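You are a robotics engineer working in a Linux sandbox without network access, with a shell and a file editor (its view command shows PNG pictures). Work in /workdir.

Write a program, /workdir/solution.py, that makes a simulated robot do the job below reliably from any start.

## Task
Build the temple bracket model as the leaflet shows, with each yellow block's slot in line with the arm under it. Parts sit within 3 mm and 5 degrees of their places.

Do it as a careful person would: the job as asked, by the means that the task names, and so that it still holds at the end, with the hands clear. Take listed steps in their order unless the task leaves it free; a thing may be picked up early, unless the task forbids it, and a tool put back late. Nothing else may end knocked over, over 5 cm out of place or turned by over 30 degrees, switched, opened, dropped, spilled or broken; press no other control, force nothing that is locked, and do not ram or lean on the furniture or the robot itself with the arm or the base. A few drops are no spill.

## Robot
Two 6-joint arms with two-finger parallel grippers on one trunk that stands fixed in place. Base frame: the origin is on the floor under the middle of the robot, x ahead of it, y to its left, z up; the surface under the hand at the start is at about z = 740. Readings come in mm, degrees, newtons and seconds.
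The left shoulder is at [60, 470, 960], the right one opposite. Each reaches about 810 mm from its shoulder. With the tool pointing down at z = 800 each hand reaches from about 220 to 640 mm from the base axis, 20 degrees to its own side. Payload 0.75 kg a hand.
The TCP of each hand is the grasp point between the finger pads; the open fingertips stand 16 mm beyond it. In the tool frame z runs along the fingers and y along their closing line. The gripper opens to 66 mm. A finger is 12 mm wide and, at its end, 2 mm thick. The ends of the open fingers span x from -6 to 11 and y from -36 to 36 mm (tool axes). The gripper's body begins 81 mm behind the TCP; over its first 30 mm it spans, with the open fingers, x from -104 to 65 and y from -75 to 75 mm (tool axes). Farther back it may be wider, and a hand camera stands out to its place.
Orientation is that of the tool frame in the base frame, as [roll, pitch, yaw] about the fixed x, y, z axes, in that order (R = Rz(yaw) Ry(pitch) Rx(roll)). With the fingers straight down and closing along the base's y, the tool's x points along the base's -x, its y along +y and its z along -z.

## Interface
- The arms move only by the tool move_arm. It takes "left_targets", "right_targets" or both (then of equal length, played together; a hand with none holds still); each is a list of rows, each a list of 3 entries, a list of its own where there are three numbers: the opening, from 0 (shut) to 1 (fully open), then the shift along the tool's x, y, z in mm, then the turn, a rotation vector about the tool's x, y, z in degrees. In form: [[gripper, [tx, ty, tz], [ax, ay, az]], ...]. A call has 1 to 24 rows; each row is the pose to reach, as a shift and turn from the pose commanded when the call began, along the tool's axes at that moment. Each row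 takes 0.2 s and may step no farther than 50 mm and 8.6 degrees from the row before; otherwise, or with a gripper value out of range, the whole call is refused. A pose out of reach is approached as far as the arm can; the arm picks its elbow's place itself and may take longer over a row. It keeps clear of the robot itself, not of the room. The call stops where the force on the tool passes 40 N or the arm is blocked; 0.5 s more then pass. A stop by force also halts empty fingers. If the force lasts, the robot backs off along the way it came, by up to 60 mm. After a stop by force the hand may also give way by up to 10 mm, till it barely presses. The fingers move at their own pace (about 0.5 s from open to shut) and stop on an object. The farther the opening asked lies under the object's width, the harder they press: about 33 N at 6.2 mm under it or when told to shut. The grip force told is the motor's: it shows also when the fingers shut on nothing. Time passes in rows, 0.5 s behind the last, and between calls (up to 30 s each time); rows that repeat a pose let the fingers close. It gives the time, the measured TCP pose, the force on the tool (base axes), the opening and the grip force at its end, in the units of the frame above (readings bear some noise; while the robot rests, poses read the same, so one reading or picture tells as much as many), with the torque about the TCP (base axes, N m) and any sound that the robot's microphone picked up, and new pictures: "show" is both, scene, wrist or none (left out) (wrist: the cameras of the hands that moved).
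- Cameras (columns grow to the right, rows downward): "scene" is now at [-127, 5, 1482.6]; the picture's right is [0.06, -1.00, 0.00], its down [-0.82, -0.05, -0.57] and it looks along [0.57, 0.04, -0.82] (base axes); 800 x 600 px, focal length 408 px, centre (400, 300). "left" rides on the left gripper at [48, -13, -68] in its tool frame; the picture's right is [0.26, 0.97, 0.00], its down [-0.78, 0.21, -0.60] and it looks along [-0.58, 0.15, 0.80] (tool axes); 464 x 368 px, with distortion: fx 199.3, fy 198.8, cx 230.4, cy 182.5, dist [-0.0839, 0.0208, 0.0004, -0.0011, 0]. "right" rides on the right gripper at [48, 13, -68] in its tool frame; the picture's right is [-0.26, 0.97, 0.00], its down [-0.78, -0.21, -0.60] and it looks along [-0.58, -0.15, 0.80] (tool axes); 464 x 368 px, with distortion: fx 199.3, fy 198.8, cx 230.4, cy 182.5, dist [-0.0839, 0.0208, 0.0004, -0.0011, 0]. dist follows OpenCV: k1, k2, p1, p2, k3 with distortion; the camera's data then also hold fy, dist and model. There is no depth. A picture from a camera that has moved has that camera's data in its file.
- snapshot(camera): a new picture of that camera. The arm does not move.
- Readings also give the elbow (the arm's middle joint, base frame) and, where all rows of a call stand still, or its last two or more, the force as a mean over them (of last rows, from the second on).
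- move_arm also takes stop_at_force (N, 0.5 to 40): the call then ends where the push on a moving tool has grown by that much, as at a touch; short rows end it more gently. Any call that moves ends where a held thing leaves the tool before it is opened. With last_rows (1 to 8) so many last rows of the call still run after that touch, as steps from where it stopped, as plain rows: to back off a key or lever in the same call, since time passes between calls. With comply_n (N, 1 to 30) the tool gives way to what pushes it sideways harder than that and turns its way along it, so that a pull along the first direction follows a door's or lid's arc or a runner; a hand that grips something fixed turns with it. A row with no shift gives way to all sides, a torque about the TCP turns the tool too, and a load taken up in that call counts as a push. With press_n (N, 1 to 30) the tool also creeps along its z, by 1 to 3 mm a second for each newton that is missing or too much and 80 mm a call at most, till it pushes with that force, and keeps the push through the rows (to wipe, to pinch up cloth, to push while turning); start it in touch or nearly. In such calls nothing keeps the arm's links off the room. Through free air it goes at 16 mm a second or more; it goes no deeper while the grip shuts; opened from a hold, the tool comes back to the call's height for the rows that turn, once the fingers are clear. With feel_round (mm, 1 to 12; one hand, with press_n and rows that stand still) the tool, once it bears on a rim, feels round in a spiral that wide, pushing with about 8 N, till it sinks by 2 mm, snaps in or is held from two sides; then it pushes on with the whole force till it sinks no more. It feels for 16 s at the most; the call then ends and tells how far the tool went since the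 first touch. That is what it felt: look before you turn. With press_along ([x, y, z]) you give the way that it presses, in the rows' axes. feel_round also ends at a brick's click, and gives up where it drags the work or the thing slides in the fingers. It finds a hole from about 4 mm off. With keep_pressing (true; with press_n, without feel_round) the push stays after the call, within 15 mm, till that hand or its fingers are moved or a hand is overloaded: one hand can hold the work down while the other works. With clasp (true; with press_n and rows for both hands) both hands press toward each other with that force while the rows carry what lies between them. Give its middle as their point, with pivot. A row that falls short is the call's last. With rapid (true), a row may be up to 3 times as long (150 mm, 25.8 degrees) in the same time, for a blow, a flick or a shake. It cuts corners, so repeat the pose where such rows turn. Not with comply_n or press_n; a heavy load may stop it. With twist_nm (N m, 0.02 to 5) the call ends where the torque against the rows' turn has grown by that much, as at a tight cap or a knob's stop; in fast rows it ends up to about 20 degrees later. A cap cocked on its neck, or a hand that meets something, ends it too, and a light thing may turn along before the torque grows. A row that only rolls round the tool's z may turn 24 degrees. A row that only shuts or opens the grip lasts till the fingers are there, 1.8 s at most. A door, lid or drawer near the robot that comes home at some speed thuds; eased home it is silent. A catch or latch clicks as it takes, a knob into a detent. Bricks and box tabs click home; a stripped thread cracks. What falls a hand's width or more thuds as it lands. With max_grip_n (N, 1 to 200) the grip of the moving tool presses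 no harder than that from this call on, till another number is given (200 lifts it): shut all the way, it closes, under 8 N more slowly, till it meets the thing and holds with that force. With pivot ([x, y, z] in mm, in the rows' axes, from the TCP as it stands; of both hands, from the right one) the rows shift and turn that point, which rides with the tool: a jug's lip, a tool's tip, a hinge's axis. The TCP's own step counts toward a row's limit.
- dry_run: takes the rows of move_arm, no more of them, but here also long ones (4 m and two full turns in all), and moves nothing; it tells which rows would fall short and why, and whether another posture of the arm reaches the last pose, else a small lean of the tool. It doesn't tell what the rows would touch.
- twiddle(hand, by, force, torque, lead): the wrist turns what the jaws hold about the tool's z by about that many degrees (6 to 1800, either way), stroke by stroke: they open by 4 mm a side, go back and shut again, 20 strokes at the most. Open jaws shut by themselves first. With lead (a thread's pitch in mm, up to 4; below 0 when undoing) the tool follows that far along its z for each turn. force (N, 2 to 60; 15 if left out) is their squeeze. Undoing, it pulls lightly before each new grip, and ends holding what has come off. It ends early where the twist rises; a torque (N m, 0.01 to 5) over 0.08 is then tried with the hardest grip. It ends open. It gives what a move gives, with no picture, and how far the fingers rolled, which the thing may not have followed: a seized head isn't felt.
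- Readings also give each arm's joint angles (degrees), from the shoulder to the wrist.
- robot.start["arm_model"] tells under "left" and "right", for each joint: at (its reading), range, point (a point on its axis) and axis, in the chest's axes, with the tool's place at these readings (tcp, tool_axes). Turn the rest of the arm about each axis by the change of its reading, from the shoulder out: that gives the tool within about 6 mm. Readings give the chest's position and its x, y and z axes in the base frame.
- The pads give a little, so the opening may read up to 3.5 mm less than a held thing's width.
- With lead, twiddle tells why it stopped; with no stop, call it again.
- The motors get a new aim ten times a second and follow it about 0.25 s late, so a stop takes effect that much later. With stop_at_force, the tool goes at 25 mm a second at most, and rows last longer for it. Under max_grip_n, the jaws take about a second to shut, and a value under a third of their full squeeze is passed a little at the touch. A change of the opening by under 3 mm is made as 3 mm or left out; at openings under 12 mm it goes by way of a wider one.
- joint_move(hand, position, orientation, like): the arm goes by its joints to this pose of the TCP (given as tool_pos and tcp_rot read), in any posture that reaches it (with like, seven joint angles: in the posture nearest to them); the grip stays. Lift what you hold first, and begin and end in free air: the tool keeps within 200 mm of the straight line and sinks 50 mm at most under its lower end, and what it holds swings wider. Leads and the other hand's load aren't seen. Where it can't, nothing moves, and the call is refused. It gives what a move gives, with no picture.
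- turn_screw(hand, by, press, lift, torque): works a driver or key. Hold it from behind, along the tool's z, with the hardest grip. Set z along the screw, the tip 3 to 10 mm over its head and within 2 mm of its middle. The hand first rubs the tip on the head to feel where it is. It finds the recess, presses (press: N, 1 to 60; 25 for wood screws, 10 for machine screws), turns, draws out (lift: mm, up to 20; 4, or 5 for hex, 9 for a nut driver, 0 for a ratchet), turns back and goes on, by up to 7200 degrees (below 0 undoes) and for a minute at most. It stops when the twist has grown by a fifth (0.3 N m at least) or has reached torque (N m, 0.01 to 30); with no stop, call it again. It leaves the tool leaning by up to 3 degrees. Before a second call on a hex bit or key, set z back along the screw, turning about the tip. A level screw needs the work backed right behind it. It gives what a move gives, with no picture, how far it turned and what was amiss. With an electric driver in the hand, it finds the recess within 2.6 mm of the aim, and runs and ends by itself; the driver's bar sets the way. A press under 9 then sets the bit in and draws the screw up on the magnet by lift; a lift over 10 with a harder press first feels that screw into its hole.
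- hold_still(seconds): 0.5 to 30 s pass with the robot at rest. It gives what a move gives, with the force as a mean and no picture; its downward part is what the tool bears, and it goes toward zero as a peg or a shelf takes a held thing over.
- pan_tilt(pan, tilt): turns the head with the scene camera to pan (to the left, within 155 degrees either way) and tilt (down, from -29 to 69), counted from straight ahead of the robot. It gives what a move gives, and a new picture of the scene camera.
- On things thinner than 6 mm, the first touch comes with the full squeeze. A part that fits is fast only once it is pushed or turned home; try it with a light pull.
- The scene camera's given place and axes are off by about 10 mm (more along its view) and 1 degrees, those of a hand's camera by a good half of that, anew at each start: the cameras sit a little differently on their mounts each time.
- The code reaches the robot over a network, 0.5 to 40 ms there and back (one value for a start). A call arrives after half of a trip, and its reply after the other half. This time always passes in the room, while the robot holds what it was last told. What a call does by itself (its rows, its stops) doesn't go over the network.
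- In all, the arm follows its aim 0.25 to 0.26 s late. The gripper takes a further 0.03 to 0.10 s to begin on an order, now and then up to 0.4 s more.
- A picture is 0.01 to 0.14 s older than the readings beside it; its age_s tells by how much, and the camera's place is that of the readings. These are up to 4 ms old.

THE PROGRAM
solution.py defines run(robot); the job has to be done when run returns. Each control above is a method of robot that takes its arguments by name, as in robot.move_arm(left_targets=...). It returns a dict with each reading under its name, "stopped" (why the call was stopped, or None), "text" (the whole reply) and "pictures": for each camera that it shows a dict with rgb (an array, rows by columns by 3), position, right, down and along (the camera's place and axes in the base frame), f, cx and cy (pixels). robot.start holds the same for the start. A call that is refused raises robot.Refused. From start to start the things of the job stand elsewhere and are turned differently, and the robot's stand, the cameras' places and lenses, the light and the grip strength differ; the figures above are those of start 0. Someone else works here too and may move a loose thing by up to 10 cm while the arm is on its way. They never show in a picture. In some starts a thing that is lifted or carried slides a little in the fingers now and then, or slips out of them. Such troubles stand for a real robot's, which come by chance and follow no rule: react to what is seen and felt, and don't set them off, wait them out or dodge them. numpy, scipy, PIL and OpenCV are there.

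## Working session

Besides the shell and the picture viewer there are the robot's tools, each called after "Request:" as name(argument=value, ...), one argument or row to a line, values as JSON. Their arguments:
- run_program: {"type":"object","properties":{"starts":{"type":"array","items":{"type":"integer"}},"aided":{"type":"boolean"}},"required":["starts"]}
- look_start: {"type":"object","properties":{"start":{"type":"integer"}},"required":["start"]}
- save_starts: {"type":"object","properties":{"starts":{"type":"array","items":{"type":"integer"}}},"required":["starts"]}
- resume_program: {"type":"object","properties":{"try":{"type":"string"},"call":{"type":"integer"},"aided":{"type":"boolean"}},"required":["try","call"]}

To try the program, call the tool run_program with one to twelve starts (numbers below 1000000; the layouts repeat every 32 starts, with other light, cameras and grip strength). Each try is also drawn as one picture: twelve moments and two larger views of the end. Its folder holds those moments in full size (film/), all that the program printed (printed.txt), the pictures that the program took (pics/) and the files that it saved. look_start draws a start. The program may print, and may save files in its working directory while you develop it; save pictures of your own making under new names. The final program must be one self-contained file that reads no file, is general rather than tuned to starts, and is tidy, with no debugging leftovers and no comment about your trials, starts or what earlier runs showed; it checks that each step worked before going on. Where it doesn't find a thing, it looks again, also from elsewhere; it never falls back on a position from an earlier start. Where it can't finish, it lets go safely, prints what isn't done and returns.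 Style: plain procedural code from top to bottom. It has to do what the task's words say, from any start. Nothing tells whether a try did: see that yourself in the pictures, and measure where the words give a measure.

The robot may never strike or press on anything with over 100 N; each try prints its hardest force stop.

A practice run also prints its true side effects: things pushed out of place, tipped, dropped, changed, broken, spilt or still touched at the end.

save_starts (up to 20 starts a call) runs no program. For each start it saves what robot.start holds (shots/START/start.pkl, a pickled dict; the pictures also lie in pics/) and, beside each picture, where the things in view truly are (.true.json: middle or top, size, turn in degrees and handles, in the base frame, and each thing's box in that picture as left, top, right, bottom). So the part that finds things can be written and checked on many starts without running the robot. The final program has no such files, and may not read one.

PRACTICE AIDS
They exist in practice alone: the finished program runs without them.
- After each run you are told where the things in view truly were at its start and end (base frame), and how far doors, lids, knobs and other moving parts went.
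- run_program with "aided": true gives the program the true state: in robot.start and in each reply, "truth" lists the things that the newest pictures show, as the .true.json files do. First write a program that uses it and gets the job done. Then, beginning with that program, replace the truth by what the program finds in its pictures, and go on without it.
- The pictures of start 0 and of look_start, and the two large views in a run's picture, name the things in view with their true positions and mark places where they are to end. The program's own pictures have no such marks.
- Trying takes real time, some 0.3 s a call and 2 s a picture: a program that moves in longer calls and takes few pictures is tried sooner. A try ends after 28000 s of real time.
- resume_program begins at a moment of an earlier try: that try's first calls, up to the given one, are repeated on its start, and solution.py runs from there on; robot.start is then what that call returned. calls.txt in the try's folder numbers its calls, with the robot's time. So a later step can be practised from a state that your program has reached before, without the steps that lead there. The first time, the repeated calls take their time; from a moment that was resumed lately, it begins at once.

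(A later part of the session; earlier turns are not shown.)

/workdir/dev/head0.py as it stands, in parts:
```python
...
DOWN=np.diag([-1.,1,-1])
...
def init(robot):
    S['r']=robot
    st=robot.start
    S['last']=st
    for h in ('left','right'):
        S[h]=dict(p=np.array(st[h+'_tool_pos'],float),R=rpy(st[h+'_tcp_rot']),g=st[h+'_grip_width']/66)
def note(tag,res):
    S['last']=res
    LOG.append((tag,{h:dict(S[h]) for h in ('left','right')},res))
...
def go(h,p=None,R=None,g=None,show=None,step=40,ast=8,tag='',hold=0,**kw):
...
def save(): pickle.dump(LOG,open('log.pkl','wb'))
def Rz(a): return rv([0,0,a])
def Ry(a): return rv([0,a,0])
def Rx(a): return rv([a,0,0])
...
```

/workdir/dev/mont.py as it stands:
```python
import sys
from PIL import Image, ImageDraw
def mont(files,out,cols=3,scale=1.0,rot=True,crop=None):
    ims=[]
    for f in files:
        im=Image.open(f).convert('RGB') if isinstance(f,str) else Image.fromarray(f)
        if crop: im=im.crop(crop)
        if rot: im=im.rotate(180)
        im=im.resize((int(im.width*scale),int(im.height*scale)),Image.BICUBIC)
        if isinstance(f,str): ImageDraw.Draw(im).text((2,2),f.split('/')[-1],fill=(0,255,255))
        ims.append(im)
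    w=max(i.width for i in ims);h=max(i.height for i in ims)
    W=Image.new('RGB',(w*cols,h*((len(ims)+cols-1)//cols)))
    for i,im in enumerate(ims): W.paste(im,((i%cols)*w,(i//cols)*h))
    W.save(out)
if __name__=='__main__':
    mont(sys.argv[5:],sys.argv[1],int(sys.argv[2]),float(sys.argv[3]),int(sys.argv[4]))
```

```bash
cd /workdir; grep -E "_|shut" runs/007_start0/printed.txt | cut -c1-110 | grep -v under; cat > dev/m2.py <<'EOF'
import sys,pickle; sys.path.insert(0,'dev')
from mont import mont
import numpy as np,cv2
def pics(run,f=lambda t:True):
    return [(t,h,p,r) for t,c,r in pickle.load(open(run+'/log.pkl','rb')) for h,p in r.get('pictures',{}).items() if f(t)]
if __name__=='__main__':
    P=pics(sys.argv[1],lambda t:any(k in t for k in sys.argv[5:]))
    crop=eval(sys.argv[4])
    mont([p['rgb'] for t,h,p,r in P],'pics/a.png',int(sys.argv[2]),float(sys.argv[3]),True,crop)
EOF
python3 dev/m2.py runs/007_start0 4 1.7 "(110,50,350,290)" blk_ cap_under cap_shut
```

```text
blk_above right [ 437. -321.  806.] err [-0.2 -1.8 -1.4] w 53.1 None
blk_open right [ 437. -321.  761.] err [ 0.3  0.9 -0.6] w 53.1 None
shut right cmd [ 439.2 -324.1  759.7] err [-1.9  4.2  1. ] [0.8 0.4 0.1] F [-4.3, -1.2, 1.9] w 27.1 None t 16.
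blk_held right [ 437. -321.  811.] err [-3.3  0.2 -9.4] w 27.1 None
blk_pres right [400. -30. 960.] err [-0.2  0.5  0.4] w 27.1 None
cap_above right [ 401. -238.  815.] err [-0.4  0.3 -0.8] w 66.0 None
cap_open right [ 401. -238.  770.] err [ 0.  -0.8 -1. ] w 66.0 None
shut right cmd [ 398.1 -242.5  765.3] err [2.4 3.7 3.8] [ 0.7 -0.4 -0.1] F [0.8, 0.3, 3.2] w 47.2 None t 81.6
cap_held right [ 401. -238.  820.] err [-3.1 -1.8 -8.1] w 47.2 None
cap_pres right [400. -30. 960.] err [ 0.2 -0.1  1.2] w 47.2 None
col_above right [370. -95. 870.] err [0.  0.3 0.3] w 53.1 None
col_open right [370. -95. 825.] err [-1.1 -0.1 -0.4] w 53.1 None
shut right cmd [371.1 -94.4 822.4] err [-1.2 -0.2  2.2] [0.  0.1 0. ] F [-3.2, -3.4, 1.7] w 32.3 None t 140.9
col_held right [370. -95. 875.] err [ -2.8  -4.5 -13.8] w 32.3 None
col_pres right [400. -30. 960.] err [-0.4  0.4  1.2] w 32.3 None
green_above left [320. 279. 808.] err [ 0.3 -1.  -0.7] w 53.1 None
green_open left [320. 279. 763.] err [-0.1 -0.7 -0.4] w 53.1 None
shut left cmd [315.  283.5 758.1] err [ 3.9 -4.3  4.6] [-0.5 -0.6 -0.1] F [-0.2, -0.3, 1.3] w 14.9 None t 207.
green_held left [320. 279. 813.] err [-4.8  2.2 -3.9] w 14.9 None
green_pres left [400.  30. 960.] err [ 0.9 -0.7 -0.6] w 14.9 None
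blue_above left [310. 100. 808.] err [-0.5 -0.4 -0.5] w 52.8 None
blue_open left [310. 100. 763.] err [1.1 0.7 0.1] w 52.8 None
shut left cmd [307.8  97.2 761.3] err [3.9 2.6 1.9] [ 0.3 -0.2  0.1] F [-3.9, 5.7, 2.1] w 14.9 None t 268.6
blue_held left [310. 100. 813.] err [-0.5  3.9 -8.9] w 14.9 None
blue_pres left [400.  30. 960.] err [ 0.3 -0.9 -0.3] w 14.9 None
```

View /workdir/pics/a.png

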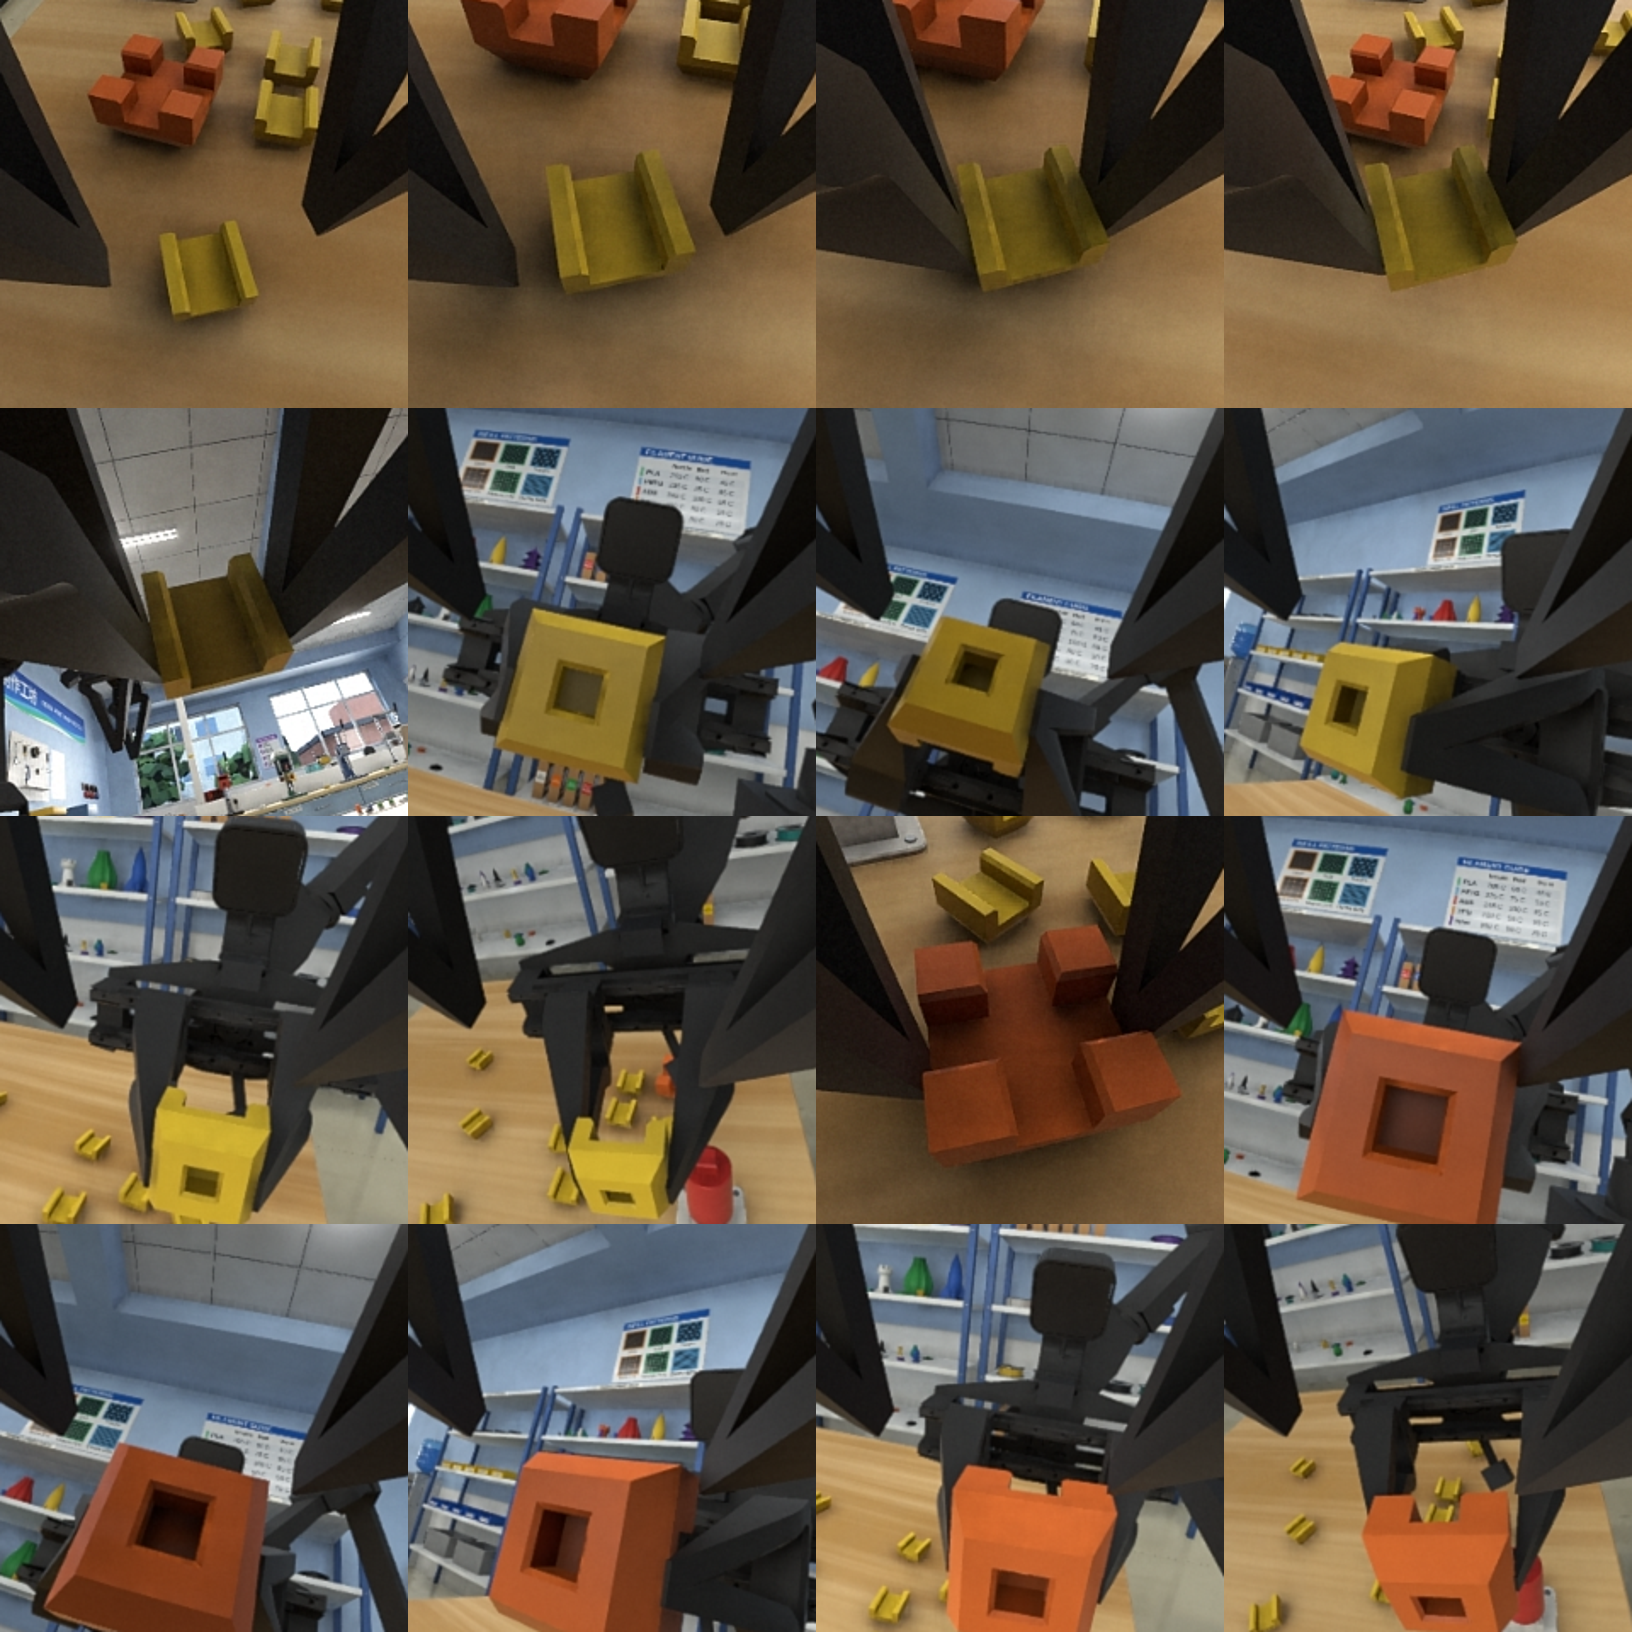

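```bash
cd /workdir; python3 dev/m2.py runs/007_start0 5 1.05 "(60,40,400,320)" col_ green_ blue_under blue_shut
```

```text
(no output)
```

View /workdir/pics/a.png

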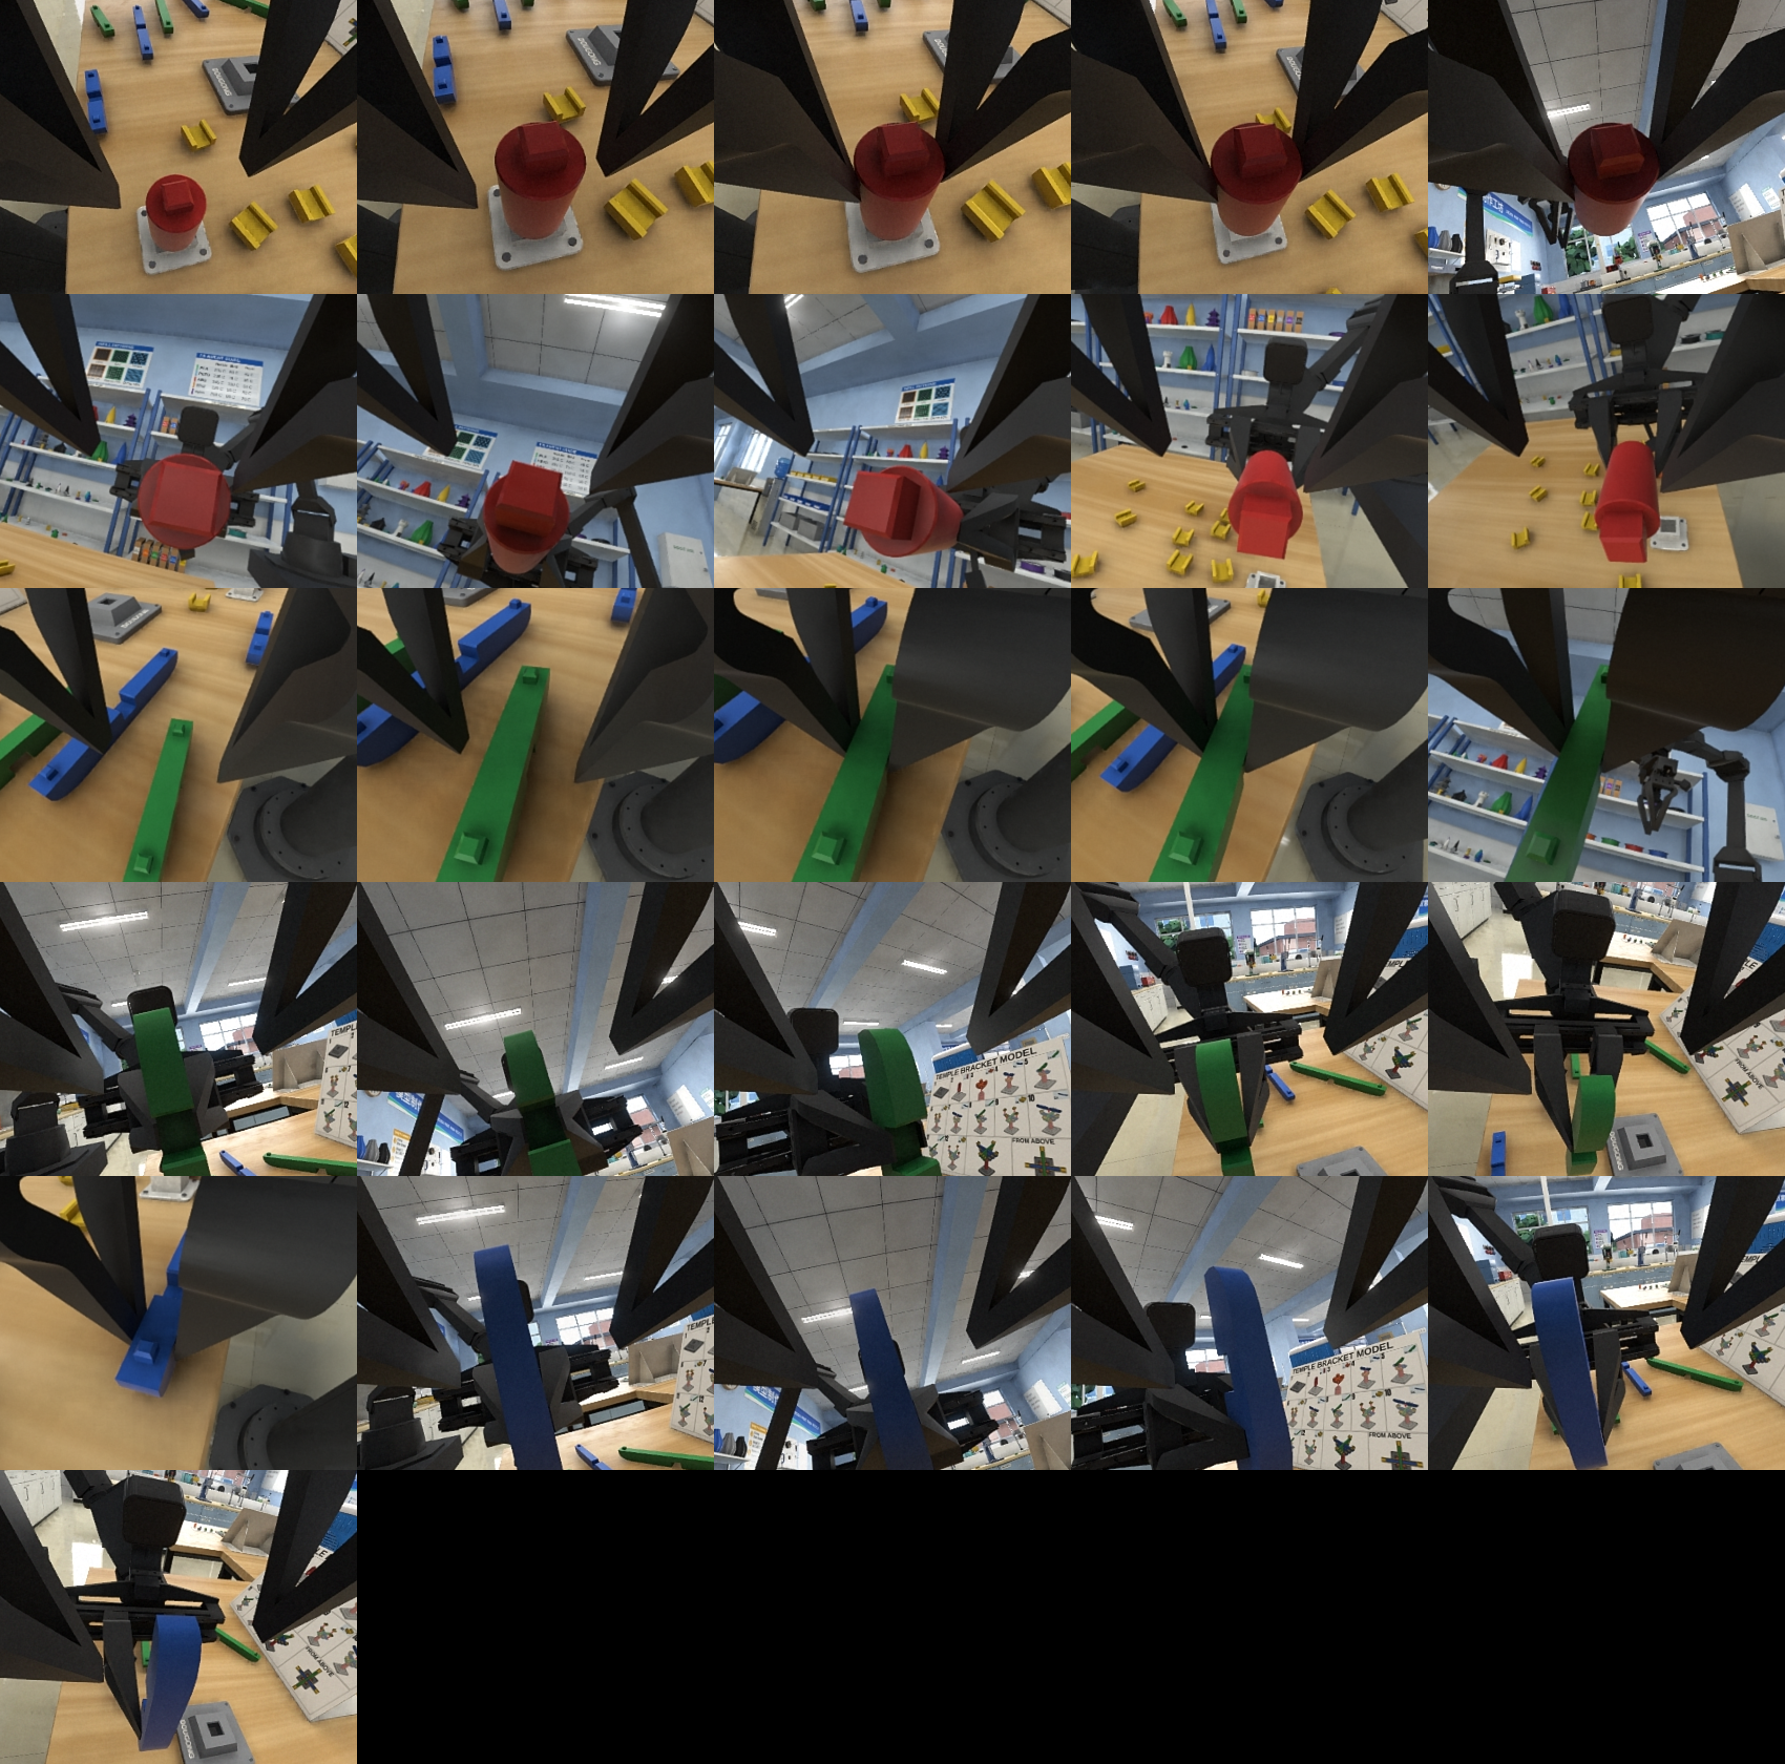

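```bash
cd /workdir; cat dev/head0.py > solution.py; cat >> solution.py <<'EOF'
def run(robot):
    init(robot)
    import io,contextlib
    col=[t for t in robot.start['truth'] if t['name']=='red column'][0]['centre']
    B=np.array([col[0]+135,col[1]+170,765.])
    with contextlib.redirect_stdout(io.StringIO()):
        go('left',[230,480,1000],DOWN); go('right',[230,-480,1000],DOWN)
        note('scene',robot.pan_tilt(pan=0,tilt=50))
        for h,sg in (('left',1),('right',-1)):
            y=B[1]+sg*230
            go(h,[B[0]-100,y,920],DOWN,1,show='wrist',tag='over',hold=1)
            go(h,[B[0]-60,y,850],Rx(-15*sg)@Rz(-80*sg)@DOWN,1,show='wrist',tag='over2',hold=1)
            for g in (.66,.42,.24):
                go(h,g=g,hold=3,show='wrist',tag='fing')
            go(h,[B[0]-100,y,920],DOWN,1)
            d=B[:2]-[60,470*sg]; n=np.linalg.norm(d); az=np.degrees(np.arctan2(d[1],d[0]))
            if n<700:
                go(h,B+[-20,0,70],Rz(az)@Ry(-np.clip((n-540)/4,0,40))@DOWN,1,show='wrist',tag='base',hold=1)
            go(h,[230,480*sg,1000],DOWN)
    save()
EOF
```

```text
(no output)
```

Request:
run_program(
  starts=[0,1,2,4,7,9,12,13,16,18,19,8],
  aided=true,
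)

```text
start 0: the program ran to its end; ended at 40 s after 18 calls; force stops 0; side effects: none; picture: runs/008_start0/film.png
truly, at the start (base frame, mm): red column middle [370.0, -95.0, 789.0], turned -90.0 degrees; capital block middle [401.0, -238.0, 754.0], turned -98.0 degrees; short blue arm middle [310.0, 70.0, 753.0], turned -85.0 degrees; short green arm middle [320.0, 279.0, 753.0], turned -75.0 degrees; bearing block middle [418.0, -5.0, 749.0], turned -80.0 degrees; bearing block middle [411.0, -175.0, 749.0], turned -65.0 degrees; bearing block middle [465.0, -191.0, 749.0], turned -95.0 degrees; bearing block middle [462.0, -236.0, 749.0], turned -92.0 degrees; middle blue arm middle [387.0, 232.0, 753.0], turned -91.0 degrees; middle green arm middle [437.0, 305.0, 753.0], turned -93.0 degrees; bearing block middle [500.0, -102.0, 749.0], turned -91.0 degrees; bearing block middle [520.0, -152.0, 749.0], turned -84.0 degrees; bearing block middle [437.0, -107.0, 749.0], turned -66.0 degrees; bearing block middle [437.0, -321.0, 749.0], turned -68.0 degrees; long blue arm middle [506.0, 393.0, 753.0], turned -85.0 degrees; long green arm middle [637.0, 323.0, 753.0], turned -55.0 degrees
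truly, at the end (base frame, mm): red column middle [370.0, -95.0, 789.0], turned -90.0 degrees; capital block middle [401.0, -238.0, 754.0], turned -98.0 degrees; short blue arm middle [310.0, 70.0, 753.0], turned -85.0 degrees; short green arm middle [320.0, 279.0, 753.0], turned -75.0 degrees; bearing block middle [418.0, -5.0, 749.0], turned -80.0 degrees; bearing block middle [411.0, -175.0, 749.0], turned -65.0 degrees; bearing block middle [465.0, -191.0, 749.0], turned -95.0 degrees; bearing block middle [462.0, -236.0, 749.0], turned -92.0 degrees; middle blue arm middle [387.0, 232.0, 753.0], turned -91.0 degrees; middle green arm middle [437.0, 305.0, 753.0], turned -93.0 degrees; bearing block middle [500.0, -102.0, 749.0], turned -91.0 degrees; bearing block middle [520.0, -152.0, 749.0], turned -84.0 degrees; bearing block middle [437.0, -107.0, 749.0], turned -66.0 degrees; bearing block middle [437.0, -321.0, 749.0], turned -68.0 degrees; long blue arm middle [506.0, 393.0, 753.0], turned -85.0 degrees; long green arm middle [637.0, 323.0, 753.0], turned -55.0 degrees

start 1: the program ran to its end; ended at 43 s after 19 calls; force stops 0; side effects: none; picture: runs/008_start1/film.png
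truly, at the start (base frame, mm): red column middle [320.0, -145.0, 789.0], turned -90.0 degrees; capital block middle [324.0, -268.0, 754.0], turned -88.0 degrees; short blue arm middle [370.0, 28.0, 753.0], turned -104.0 degrees; short green arm middle [350.0, 160.0, 753.0], turned -104.0 degrees; bearing block middle [496.0, -96.0, 749.0], turned -87.0 degrees; bearing block middle [428.0, -94.0, 749.0], turned -58.0 degrees; bearing block middle [401.0, -202.0, 749.0], turned -68.0 degrees; bearing block middle [381.0, -361.0, 749.0], turned -93.0 degrees; middle blue arm middle [341.0, 315.0, 753.0], turned -97.0 degrees; middle green arm middle [401.0, 292.0, 753.0], turned -90.0 degrees; bearing block middle [603.0, -118.0, 749.0], turned -94.0 degrees; bearing block middle [478.0, -188.0, 749.0], turned -115.0 degrees; bearing block middle [417.0, -300.0, 749.0], turned -67.0 degrees; bearing block middle [467.0, -315.0, 749.0], turned -89.0 degrees; long blue arm middle [450.0, 260.0, 753.0], turned -91.0 degrees; long green arm middle [530.0, 238.0, 753.0], turned -75.0 degrees
truly, at the end (base frame, mm): red column middle [320.0, -145.0, 789.0], turned -90.0 degrees; capital block middle [324.0, -268.0, 754.0], turned -88.0 degrees; short blue arm middle [370.0, 28.0, 753.0], turned -104.0 degrees; short green arm middle [350.0, 160.0, 753.0], turned -104.0 degrees; bearing block middle [496.0, -96.0, 749.0], turned -87.0 degrees; bearing block middle [428.0, -94.0, 749.0], turned -58.0 degrees; bearing block middle [401.0, -202.0, 749.0], turned -68.0 degrees; bearing block middle [381.0, -361.0, 749.0], turned -93.0 degrees; middle blue arm middle [341.0, 315.0, 753.0], turned -97.0 degrees; middle green arm middle [401.0, 292.0, 753.0], turned -90.0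 degrees; bearing block middle [603.0, -118.0, 749.0], turned -94.0 degrees; bearing block middle [478.0, -188.0, 749.0], turned -115.0 degrees; bearing block middle [417.0, -300.0, 749.0], turned -67.0 degrees; bearing block middle [467.0, -315.0, 749.0], turned -89.0 degrees; long blue arm middle [450.0, 260.0, 753.0], turned -91.0 degrees; long green arm middle [530.0, 238.0, 753.0], turned -75.0 degrees

start 2: the program ran to its end; ended at 41 s after 19 calls; force stops 0; side effects: none; picture: runs/008_start2/film.png
truly, at the start (base frame, mm): red column middle [320.0, -245.0, 789.0], turned -90.0 degrees; capital block middle [293.0, -370.0, 754.0], turned -98.0 degrees; short blue arm middle [284.0, 18.0, 753.0], turned -85.0 degrees; short green arm middle [260.0, 144.0, 753.0], turned -89.0 degrees; bearing block middle [426.0, -222.0, 749.0], turned -82.0 degrees; bearing block middle [381.0, -320.0, 749.0], turned -109.0 degrees; bearing block middle [410.0, -376.0, 749.0], turned -103.0 degrees; bearing block middle [324.0, -445.0, 749.0], turned -65.0 degrees; middle blue arm middle [345.0, 161.0, 753.0], turned -90.0 degrees; middle green arm middle [399.0, 135.0, 753.0], turned -102.0 degrees; bearing block middle [590.0, -242.0, 749.0], turned -105.0 degrees; bearing block middle [596.0, -324.0, 749.0], turned -81.0 degrees; bearing block middle [442.0, -326.0, 749.0], turned -97.0 degrees; bearing block middle [387.0, -456.0, 749.0], turned -92.0 degrees; long blue arm middle [466.0, 187.0, 753.0], turned -96.0 degrees; long green arm middle [537.0, 232.0, 753.0], turned -84.0 degrees
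truly, at the end (base frame, mm): red column middle [320.0, -245.0, 789.0], turned -90.0 degrees; capital block middle [293.0, -370.0, 754.0], turned -98.0 degrees; short blue arm middle [284.0, 18.0, 753.0], turned -85.0 degrees; short green arm middle [260.0, 144.0, 753.0], turned -89.0 degrees; bearing block middle [426.0, -222.0, 749.0], turned -82.0 degrees; bearing block middle [381.0, -320.0, 749.0], turned -109.0 degrees; bearing block middle [410.0, -376.0, 749.0], turned -103.0 degrees; bearing block middle [324.0, -445.0, 749.0], turned -65.0 degrees; middle blue arm middle [345.0, 161.0, 753.0], turned -90.0 degrees; middle green arm middle [399.0, 135.0, 753.0], turned -102.0 degrees; bearing block middle [590.0, -242.0, 749.0], turned -105.0 degrees; bearing block middle [596.0, -324.0, 749.0], turned -81.0 degrees; bearing block middle [442.0, -326.0, 749.0], turned -97.0 degrees; bearing block middle [387.0, -456.0, 749.0], turned -92.0 degrees; long blue arm middle [466.0, 187.0, 753.0], turned -96.0 degrees; long green arm middle [537.0, 232.0, 753.0], turned -84.0 degrees

start 4: the program ran to its end; ended at 39 s after 18 calls; force stops 0; side effects: none; picture: runs/008_start4/film.png
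truly, at the start (base frame, mm): red column middle [370.0, -95.0, 789.0], turned -90.0 degrees; capital block middle [398.0, -217.0, 754.0], turned -118.0 degrees; short blue arm middle [378.0, 28.0, 753.0], turned -78.0 degrees; short green arm middle [345.0, 312.0, 753.0], turned -94.0 degrees; bearing block middle [551.0, -20.0, 749.0], turned -126.0 degrees; bearing block middle [438.0, -76.0, 749.0], turned -122.0 degrees; bearing block middle [454.0, -146.0, 749.0], turned -88.0 degrees; bearing block middle [389.0, -308.0, 749.0], turned -101.0 degrees; middle blue arm middle [397.0, 313.0, 753.0], turned -94.0 degrees; middle green arm middle [444.0, 322.0, 753.0], turned -86.0 degrees; bearing block middle [539.0, -105.0, 749.0], turned -89.0 degrees; bearing block middle [633.0, -58.0, 749.0], turned -72.0 degrees; bearing block middle [533.0, -185.0, 749.0], turned -57.0 degrees; bearing block middle [476.0, -266.0, 749.0], turned -60.0 degrees; long blue arm middle [503.0, 350.0, 753.0], turned -90.0 degrees; long green arm middle [538.0, 396.0, 753.0], turned -89.0 degrees
truly, at the end (base frame, mm): red column middle [370.0, -95.0, 789.0], turned -90.0 degrees; capital block middle [398.0, -217.0, 754.0], turned -118.0 degrees; short blue arm middle [378.0, 28.0, 753.0], turned -78.0 degrees; short green arm middle [345.0, 312.0, 753.0], turned -94.0 degrees; bearing block middle [551.0, -20.0, 749.0], turned -126.0 degrees; bearing block middle [438.0, -76.0, 749.0], turned -122.0 degrees; bearing block middle [454.0, -146.0, 749.0], turned -88.0 degrees; bearing block middle [389.0, -308.0, 749.0], turned -101.0 degrees; middle blue arm middle [397.0, 313.0, 753.0], turned -94.0 degrees; middle green arm middle [444.0, 322.0, 753.0], turned -86.0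 degrees; bearing block middle [539.0, -105.0, 749.0], turned -89.0 degrees; bearing block middle [633.0, -58.0, 749.0], turned -72.0 degrees; bearing block middle [533.0, -185.0, 749.0], turned -57.0 degrees; bearing block middle [476.0, -266.0, 749.0], turned -60.0 degrees; long blue arm middle [503.0, 350.0, 753.0], turned -90.0 degrees; long green arm middle [538.0, 396.0, 753.0], turned -89.0 degrees

start 7: the program ran to its end; ended at 42 s after 19 calls; force stops 0; side effects: none; picture: runs/008_start7/film.png
truly, at the start (base frame, mm): red column middle [320.0, -145.0, 789.0], turned -90.0 degrees; capital block middle [306.0, -229.0, 754.0], turned -68.0 degrees; short blue arm middle [259.0, 24.0, 753.0], turned -91.0 degrees; short green arm middle [281.0, 248.0, 753.0], turned -116.0 degrees; bearing block middle [391.0, -78.0, 749.0], turned -75.0 degrees; bearing block middle [449.0, -98.0, 749.0], turned -70.0 degrees; bearing block middle [408.0, -262.0, 749.0], turned -83.0 degrees; bearing block middle [294.0, -302.0, 749.0], turned -112.0 degrees; middle blue arm middle [352.0, 226.0, 753.0], turned -90.0 degrees; middle green arm middle [396.0, 292.0, 753.0], turned -95.0 degrees; bearing block middle [600.0, -112.0, 749.0], turned -125.0 degrees; bearing block middle [458.0, -213.0, 749.0], turned -101.0 degrees; bearing block middle [396.0, -186.0, 749.0], turned -112.0 degrees; bearing block middle [593.0, -217.0, 749.0], turned -93.0 degrees; long blue arm middle [459.0, 278.0, 753.0], turned -98.0 degrees; long green arm middle [540.0, 291.0, 753.0], turned -81.0 degrees
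truly, at the end (base frame, mm): red column middle [320.0, -145.0, 789.0], turned -90.0 degrees; capital block middle [306.0, -229.0, 754.0], turned -68.0 degrees; short blue arm middle [259.0, 24.0, 753.0], turned -91.0 degrees; short green arm middle [281.0, 248.0, 753.0], turned -116.0 degrees; bearing block middle [391.0, -78.0, 749.0], turned -75.0 degrees; bearing block middle [449.0, -98.0, 749.0], turned -70.0 degrees; bearing block middle [408.0, -262.0, 749.0], turned -83.0 degrees; bearing block middle [294.0, -302.0, 749.0], turned -112.0 degrees; middle blue arm middle [352.0, 226.0, 753.0], turned -90.0 degrees; middle green arm middle [396.0, 292.0, 753.0], turned -95.0 degrees; bearing block middle [600.0, -112.0, 749.0], turned -125.0 degrees; bearing block middle [458.0, -213.0, 749.0], turned -101.0 degrees; bearing block middle [396.0, -186.0, 749.0], turned -112.0 degrees; bearing block middle [593.0, -217.0, 749.0], turned -93.0 degrees; long blue arm middle [459.0, 278.0, 753.0], turned -98.0 degrees; long green arm middle [540.0, 291.0, 753.0], turned -81.0 degrees

start 9: the program crashed; ended at 0 s after 1 calls; force stops 0; side effects: none; picture: runs/008_start9/film.png
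truly, at the start (base frame, mm): red column middle [370.0, -95.0, 789.0], turned -90.0 degrees; capital block middle [392.0, -188.0, 754.0], turned -76.0 degrees; short blue arm middle [374.0, 143.0, 753.0], turned -83.0 degrees; short green arm middle [345.0, 330.0, 753.0], turned -79.0 degrees; bearing block middle [348.0, 8.0, 749.0], turned -62.0 degrees; bearing block middle [467.0, -85.0, 749.0], turned -119.0 degrees; bearing block middle [463.0, -137.0, 749.0], turned -80.0 degrees; bearing block middle [432.0, -276.0, 749.0], turned -84.0 degrees; middle blue arm middle [396.0, 324.0, 753.0], turned -88.0 degrees; middle green arm middle [443.0, 277.0, 753.0], turned -93.0 degrees; bearing block middle [609.0, -41.0, 749.0], turned -55.0 degrees; bearing block middle [532.0, -67.0, 749.0], turned -59.0 degrees; bearing block middle [508.0, -220.0, 749.0], turned -59.0 degrees; bearing block middle [520.0, -284.0, 749.0], turned -104.0 degrees; long blue arm middle [492.0, 331.0, 753.0], turned -91.0 degrees; long green arm middle [550.0, 325.0, 753.0], turned -94.0 degrees
truly, at the end (base frame, mm): red column middle [370.0, -95.0, 789.0], turned -90.0 degrees; capital block middle [392.0, -188.0, 754.0], turned -76.0 degrees; short blue arm middle [374.0, 143.0, 753.0], turned -83.0 degrees; short green arm middle [345.0, 330.0, 753.0], turned -79.0 degrees; bearing block middle [348.0, 8.0, 749.0], turned -62.0 degrees; bearing block middle [467.0, -85.0, 749.0], turned -119.0 degrees; bearing block middle [463.0, -137.0, 749.0], turned -80.0 degrees; bearing block middle [432.0, -276.0, 749.0], turned -84.0 degrees; middle blue arm middle [396.0, 324.0, 753.0], turned -88.0 degrees; middle green arm middle [443.0, 277.0, 753.0], turned -93.0 degrees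; bearing block middle [609.0, -41.0, 749.0], turned -55.0 degrees; bearing block middle [532.0, -67.0, 749.0], turned -59.0 degrees; bearing block middle [508.0, -220.0, 749.0], turned -59.0 degrees; bearing block middle [520.0, -284.0, 749.0], turned -104.0 degrees; long blue arm middle [492.0, 331.0, 753.0], turned -91.0 degrees; long green arm middle [550.0, 325.0, 753.0], turned -94.0 degrees
Traceback (most recent call last):
  File "solution.py", line 68, in run
    go('left',[230,480,1000],DOWN); go('right',[230,-480,1000],DOWN)
    ~~^^^^^^^^^^^^^^^^^^^^^^^^^^^^
  File "solution.py", line 31, in go
    res=S['r'].move_arm(**{h+'_targets':rows},**k)
Refused: 1.0015151515151515 is not a number from 0 to 1

start 12: the program crashed; ended at 0 s after 1 calls; force stops 0; side effects: none; picture: runs/008_start12/film.png
truly, at the start (base frame, mm): red column middle [370.0, -95.0, 789.0], turned -90.0 degrees; capital block middle [338.0, -177.0, 754.0], turned -91.0 degrees; short blue arm middle [426.0, 121.0, 753.0], turned -79.0 degrees; short green arm middle [356.0, 262.0, 753.0], turned -87.0 degrees; bearing block middle [329.0, -13.0, 749.0], turned -99.0 degrees; bearing block middle [501.0, -45.0, 749.0], turned -98.0 degrees; bearing block middle [451.0, -154.0, 749.0], turned -100.0 degrees; bearing block middle [327.0, -247.0, 749.0], turned -118.0 degrees; middle blue arm middle [393.0, 300.0, 753.0], turned -92.0 degrees; middle green arm middle [436.0, 318.0, 753.0], turned -91.0 degrees; bearing block middle [580.0, -14.0, 749.0], turned -72.0 degrees; bearing block middle [431.0, -36.0, 749.0], turned -83.0 degrees; bearing block middle [519.0, -171.0, 749.0], turned -106.0 degrees; bearing block middle [429.0, -260.0, 749.0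], turned -71.0 degrees; long blue arm middle [508.0, 368.0, 753.0], turned -95.0 degrees; long green arm middle [570.0, 374.0, 753.0], turned -81.0 degrees
truly, at the end (base frame, mm): red column middle [370.0, -95.0, 789.0], turned -90.0 degrees; capital block middle [338.0, -177.0, 754.0], turned -91.0 degrees; short blue arm middle [426.0, 121.0, 753.0], turned -79.0 degrees; short green arm middle [356.0, 262.0, 753.0], turned -87.0 degrees; bearing block middle [329.0, -13.0, 749.0], turned -99.0 degrees; bearing block middle [501.0, -45.0, 749.0], turned -98.0 degrees; bearing block middle [451.0, -154.0, 749.0], turned -100.0 degrees; bearing block middle [327.0, -247.0, 749.0], turned -118.0 degrees; middle blue arm middle [393.0, 300.0, 753.0], turned -92.0 degrees; middle green arm middle [436.0, 318.0, 753.0], turned -91.0 degrees; bearing block middle [580.0, -14.0, 749.0], turned -72.0 degrees; bearing block middle [431.0, -36.0, 749.0], turned -83.0 degrees; bearing block middle [519.0, -171.0, 749.0], turned -106.0 degrees; bearing block middle [429.0, -260.0, 749.0], turned -71.0 degrees; long blue arm middle [508.0, 368.0, 753.0], turned -95.0 degrees; long green arm middle [570.0, 374.0, 753.0], turned -81.0 degrees
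Traceback (most recent call last):
  File "solution.py", line 68, in run
    go('left',[230,480,1000],DOWN); go('right',[230,-480,1000],DOWN)
    ~~^^^^^^^^^^^^^^^^^^^^^^^^^^^^
  File "solution.py", line 31, in go
    res=S['r'].move_arm(**{h+'_targets':rows},**k)
Refused: 1.0015151515151515 is not a number from 0 to 1

start 13: the program ran to its end; ended at 39 s after 18 calls; force stops 0; side effects: none; picture: runs/008_start13/film.png
truly, at the start (base frame, mm): red column middle [320.0, -345.0, 789.0], turned -90.0 degrees; capital block middle [334.0, -433.0, 754.0], turned -105.0 degrees; short blue arm middle [317.0, -144.0, 753.0], turned -122.0 degrees; short green arm middle [299.0, 75.0, 753.0], turned -87.0 degrees; bearing block middle [478.0, -260.0, 749.0], turned -87.0 degrees; bearing block middle [419.0, -362.0, 749.0], turned -63.0 degrees; bearing block middle [415.0, -433.0, 749.0], turned -93.0 degrees; bearing block middle [329.0, -525.0, 749.0], turned -74.0 degrees; middle blue arm middle [346.0, 74.0, 753.0], turned -86.0 degrees; middle green arm middle [393.0, 107.0, 753.0], turned -93.0 degrees; bearing block middle [568.0, -288.0, 749.0], turned -86.0 degrees; bearing block middle [394.0, -297.0, 749.0], turned -103.0 degrees; bearing block middle [597.0, -348.0, 749.0], turned -123.0 degrees; bearing block middle [484.0, -448.0, 749.0], turned -91.0 degrees; long blue arm middle [485.0, 98.0, 753.0], turned -86.0 degrees; long green arm middle [576.0, -29.0, 753.0], turned -84.0 degrees
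truly, at the end (base frame, mm): red column middle [320.0, -345.0, 789.0], turned -90.0 degrees; capital block middle [334.0, -433.0, 754.0], turned -105.0 degrees; short blue arm middle [317.0, -144.0, 753.0], turned -122.0 degrees; short green arm middle [299.0, 75.0, 753.0], turned -87.0 degrees; bearing block middle [478.0, -260.0, 749.0], turned -87.0 degrees; bearing block middle [419.0, -362.0, 749.0], turned -63.0 degrees; bearing block middle [415.0, -433.0, 749.0], turned -93.0 degrees; bearing block middle [329.0, -525.0, 749.0], turned -74.0 degrees; middle blue arm middle [346.0, 74.0, 753.0], turned -86.0 degrees; middle green arm middle [393.0, 107.0, 753.0], turned -93.0 degrees; bearing block middle [568.0, -288.0, 749.0], turned -86.0 degrees; bearing block middle [394.0, -297.0, 749.0], turned -103.0 degrees; bearing block middle [597.0, -348.0, 749.0], turned -123.0 degrees; bearing block middle [484.0, -448.0, 749.0], turned -91.0 degrees; long blue arm middle [485.0, 98.0, 753.0], turned -86.0 degrees; long green arm middle [576.0, -29.0, 753.0], turned -84.0 degrees

start 16: the program ran to its end; ended at 42 s after 19 calls; force stops 0; side effects: none; picture: runs/008_start16/film.png
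truly, at the start (base frame, mm): red column middle [320.0, -145.0, 789.0], turned -90.0 degrees; capital block middle [325.0, -235.0, 754.0], turned -103.0 degrees; short blue arm middle [314.0, 85.0, 753.0], turned -97.0 degrees; short green arm middle [286.0, 273.0, 753.0], turned -78.0 degrees; bearing block middle [498.0, -101.0, 749.0], turned -110.0 degrees; bearing block middle [397.0, -113.0, 749.0], turned -71.0 degrees; bearing block middle [387.0, -200.0, 749.0], turned -84.0 degrees; bearing block middle [378.0, -329.0, 749.0], turned -55.0 degrees; middle blue arm middle [350.0, 246.0, 753.0], turned -90.0 degrees; middle green arm middle [385.0, 205.0, 753.0], turned -90.0 degrees; bearing block middle [483.0, -163.0, 749.0], turned -80.0 degrees; bearing block middle [594.0, -164.0, 749.0], turned -59.0 degrees; bearing block middle [423.0, -267.0, 749.0], turned -113.0 degrees; bearing block middle [594.0, -348.0, 749.0], turned -110.0 degrees; long blue arm middle [445.0, 219.0, 753.0], turned -88.0 degrees; long green arm middle [523.0, 318.0, 753.0], turned -89.0 degrees
truly, at the end (base frame, mm): red column middle [320.0, -145.0, 789.0], turned -90.0 degrees; capital block middle [325.0, -235.0, 754.0], turned -103.0 degrees; short blue arm middle [314.0, 85.0, 753.0], turned -97.0 degrees; short green arm middle [286.0, 273.0, 753.0], turned -78.0 degrees; bearing block middle [498.0, -101.0, 749.0], turned -110.0 degrees; bearing block middle [397.0, -113.0, 749.0], turned -71.0 degrees; bearing block middle [387.0, -200.0, 749.0], turned -84.0 degrees; bearing block middle [378.0, -329.0, 749.0], turned -55.0 degrees; middle blue arm middle [350.0, 246.0, 753.0], turned -90.0 degrees; middle green arm middle [385.0, 205.0, 753.0], turned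 -90.0 degrees; bearing block middle [483.0, -163.0, 749.0], turned -80.0 degrees; bearing block middle [594.0, -164.0, 749.0], turned -59.0 degrees; bearing block middle [423.0, -267.0, 749.0], turned -113.0 degrees; bearing block middle [594.0, -348.0, 749.0], turned -110.0 degrees; long blue arm middle [445.0, 219.0, 753.0], turned -88.0 degrees; long green arm middle [523.0, 318.0, 753.0], turned -89.0 degrees

start 18: the program ran to its end; ended at 42 s after 19 calls; force stops 0; side effects: none; picture: runs/008_start18/film.png
truly, at the start (base frame, mm): red column middle [320.0, -145.0, 789.0], turned -90.0 degrees; capital block middle [304.0, -243.0, 754.0], turned -90.0 degrees; short blue arm middle [286.0, 45.0, 753.0], turned -93.0 degrees; short green arm middle [296.0, 249.0, 753.0], turned -84.0 degrees; bearing block middle [404.0, -67.0, 749.0], turned -120.0 degrees; bearing block middle [368.0, -204.0, 749.0], turned -91.0 degrees; bearing block middle [402.0, -266.0, 749.0], turned -80.0 degrees; bearing block middle [388.0, -327.0, 749.0], turned -97.0 degrees; middle blue arm middle [349.0, 188.0, 753.0], turned -90.0 degrees; middle green arm middle [412.0, 271.0, 753.0], turned -112.0 degrees; bearing block middle [504.0, -96.0, 749.0], turned -104.0 degrees; bearing block middle [483.0, -169.0, 749.0], turned -84.0 degrees; bearing block middle [589.0, -158.0, 749.0], turned -97.0 degrees; bearing block middle [478.0, -306.0, 749.0], turned -63.0 degrees; long blue arm middle [504.0, 291.0, 753.0], turned -96.0 degrees; long green arm middle [603.0, 281.0, 753.0], turned -92.0 degrees
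truly, at the end (base frame, mm): red column middle [320.0, -145.0, 789.0], turned -90.0 degrees; capital block middle [304.0, -243.0, 754.0], turned -90.0 degrees; short blue arm middle [286.0, 45.0, 753.0], turned -93.0 degrees; short green arm middle [296.0, 249.0, 753.0], turned -84.0 degrees; bearing block middle [404.0, -67.0, 749.0], turned -120.0 degrees; bearing block middle [368.0, -204.0, 749.0], turned -91.0 degrees; bearing block middle [402.0, -266.0, 749.0], turned -80.0 degrees; bearing block middle [388.0, -327.0, 749.0], turned -97.0 degrees; middle blue arm middle [349.0, 188.0, 753.0], turned -90.0 degrees; middle green arm middle [412.0, 271.0, 753.0], turned -112.0 degrees; bearing block middle [504.0, -96.0, 749.0], turned -104.0 degrees; bearing block middle [483.0, -169.0, 749.0], turned -84.0 degrees; bearing block middle [589.0, -158.0, 749.0], turned -97.0 degrees; bearing block middle [478.0, -306.0, 749.0], turned -63.0 degrees; long blue arm middle [504.0, 291.0, 753.0], turned -96.0 degrees; long green arm middle [603.0, 281.0, 753.0], turned -92.0 degrees

start 19: the program ran to its end; ended at 39 s after 18 calls; force stops 0; side effects: none; picture: runs/008_start19/film.png
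truly, at the start (base frame, mm): red column middle [370.0, -95.0, 789.0], turned -90.0 degrees; capital block middle [353.0, -229.0, 754.0], turned -97.0 degrees; short blue arm middle [319.0, 189.0, 753.0], turned -98.0 degrees; short green arm middle [335.0, 311.0, 753.0], turned -118.0 degrees; bearing block middle [455.0, -94.0, 749.0], turned -81.0 degrees; bearing block middle [395.0, -168.0, 749.0], turned -71.0 degrees; bearing block middle [453.0, -158.0, 749.0], turned -73.0 degrees; bearing block middle [539.0, -331.0, 749.0], turned -124.0 degrees; middle blue arm middle [397.0, 222.0, 753.0], turned -87.0 degrees; middle green arm middle [479.0, 331.0, 753.0], turned -90.0 degrees; bearing block middle [605.0, 6.0, 749.0], turned -124.0 degrees; bearing block middle [652.0, -89.0, 749.0], turned -123.0 degrees; bearing block middle [466.0, -212.0, 749.0], turned -86.0 degrees; bearing block middle [486.0, -289.0, 749.0], turned -76.0 degrees; long blue arm middle [522.0, 383.0, 753.0], turned -88.0 degrees; long green arm middle [570.0, 355.0, 753.0], turned -88.0 degrees
truly, at the end (base frame, mm): red column middle [370.0, -95.0, 789.0], turned -90.0 degrees; capital block middle [353.0, -229.0, 754.0], turned -97.0 degrees; short blue arm middle [319.0, 189.0, 753.0], turned -98.0 degrees; short green arm middle [335.0, 311.0, 753.0], turned -118.0 degrees; bearing block middle [455.0, -94.0, 749.0], turned -81.0 degrees; bearing block middle [395.0, -168.0, 749.0], turned -71.0 degrees; bearing block middle [453.0, -158.0, 749.0], turned -73.0 degrees; bearing block middle [539.0, -331.0, 749.0], turned -124.0 degrees; middle blue arm middle [397.0, 222.0, 753.0], turned -87.0 degrees; middle green arm middle [479.0, 331.0, 753.0], turned -90.0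 degrees; bearing block middle [605.0, 6.0, 749.0], turned -124.0 degrees; bearing block middle [652.0, -89.0, 749.0], turned -123.0 degrees; bearing block middle [466.0, -212.0, 749.0], turned -86.0 degrees; bearing block middle [486.0, -289.0, 749.0], turned -76.0 degrees; long blue arm middle [522.0, 383.0, 753.0], turned -88.0 degrees; long green arm middle [570.0, 355.0, 753.0], turned -88.0 degrees

start 8: the program ran to its end; ended at 43 s after 19 calls; force stops 0; side effects: none; picture: runs/008_start8/film.png
truly, at the start (base frame, mm): red column middle [320.0, -245.0, 789.0], turned -90.0 degrees; capital block middle [322.0, -386.0, 754.0], turned -56.0 degrees; short blue arm middle [344.0, -87.0, 753.0], turned -111.0 degrees; short green arm middle [284.0, 155.0, 753.0], turned -92.0 degrees; bearing block middle [519.0, -183.0, 749.0], turned -98.0 degrees; bearing block middle [351.0, -311.0, 749.0], turned -71.0 degrees; bearing block middle [412.0, -296.0, 749.0], turned -123.0 degrees; bearing block middle [390.0, -391.0, 749.0], turned -88.0 degrees; middle blue arm middle [346.0, 126.0, 753.0], turned -95.0 degrees; middle green arm middle [392.0, 182.0, 753.0], turned -92.0 degrees; bearing block middle [432.0, -229.0, 749.0], turned -55.0 degrees; bearing block middle [490.0, -309.0, 749.0], turned -90.0 degrees; bearing block middle [594.0, -236.0, 749.0], turned -86.0 degrees; bearing block middle [592.0, -361.0, 749.0], turned -124.0 degrees; long blue arm middle [453.0, 222.0, 753.0], turned -87.0 degrees; long green arm middle [545.0, 223.0, 753.0], turned -64.0 degrees
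truly, at the end (base frame, mm): red column middle [320.0, -245.0, 789.0], turned -90.0 degrees; capital block middle [322.0, -386.0, 754.0], turned -56.0 degrees; short blue arm middle [344.0, -87.0, 753.0], turned -111.0 degrees; short green arm middle [284.0, 155.0, 753.0], turned -92.0 degrees; bearing block middle [519.0, -183.0, 749.0], turned -98.0 degrees; bearing block middle [351.0, -311.0, 749.0], turned -71.0 degrees; bearing block middle [412.0, -296.0, 749.0], turned -123.0 degrees; bearing block middle [390.0, -391.0, 749.0], turned -88.0 degrees; middle blue arm middle [346.0, 126.0, 753.0], turned -95.0 degrees; middle green arm middle [392.0, 182.0, 753.0], turned -92.0 degrees; bearing block middle [432.0, -229.0, 749.0], turned -55.0 degrees; bearing block middle [490.0, -309.0, 749.0], turned -90.0 degrees; bearing block middle [594.0, -236.0, 749.0], turned -86.0 degrees; bearing block middle [592.0, -361.0, 749.0], turned -124.0 degrees; long blue arm middle [453.0, 222.0, 753.0], turned -87.0 degrees; long green arm middle [545.0, 223.0, 753.0], turned -64.0 degrees
```

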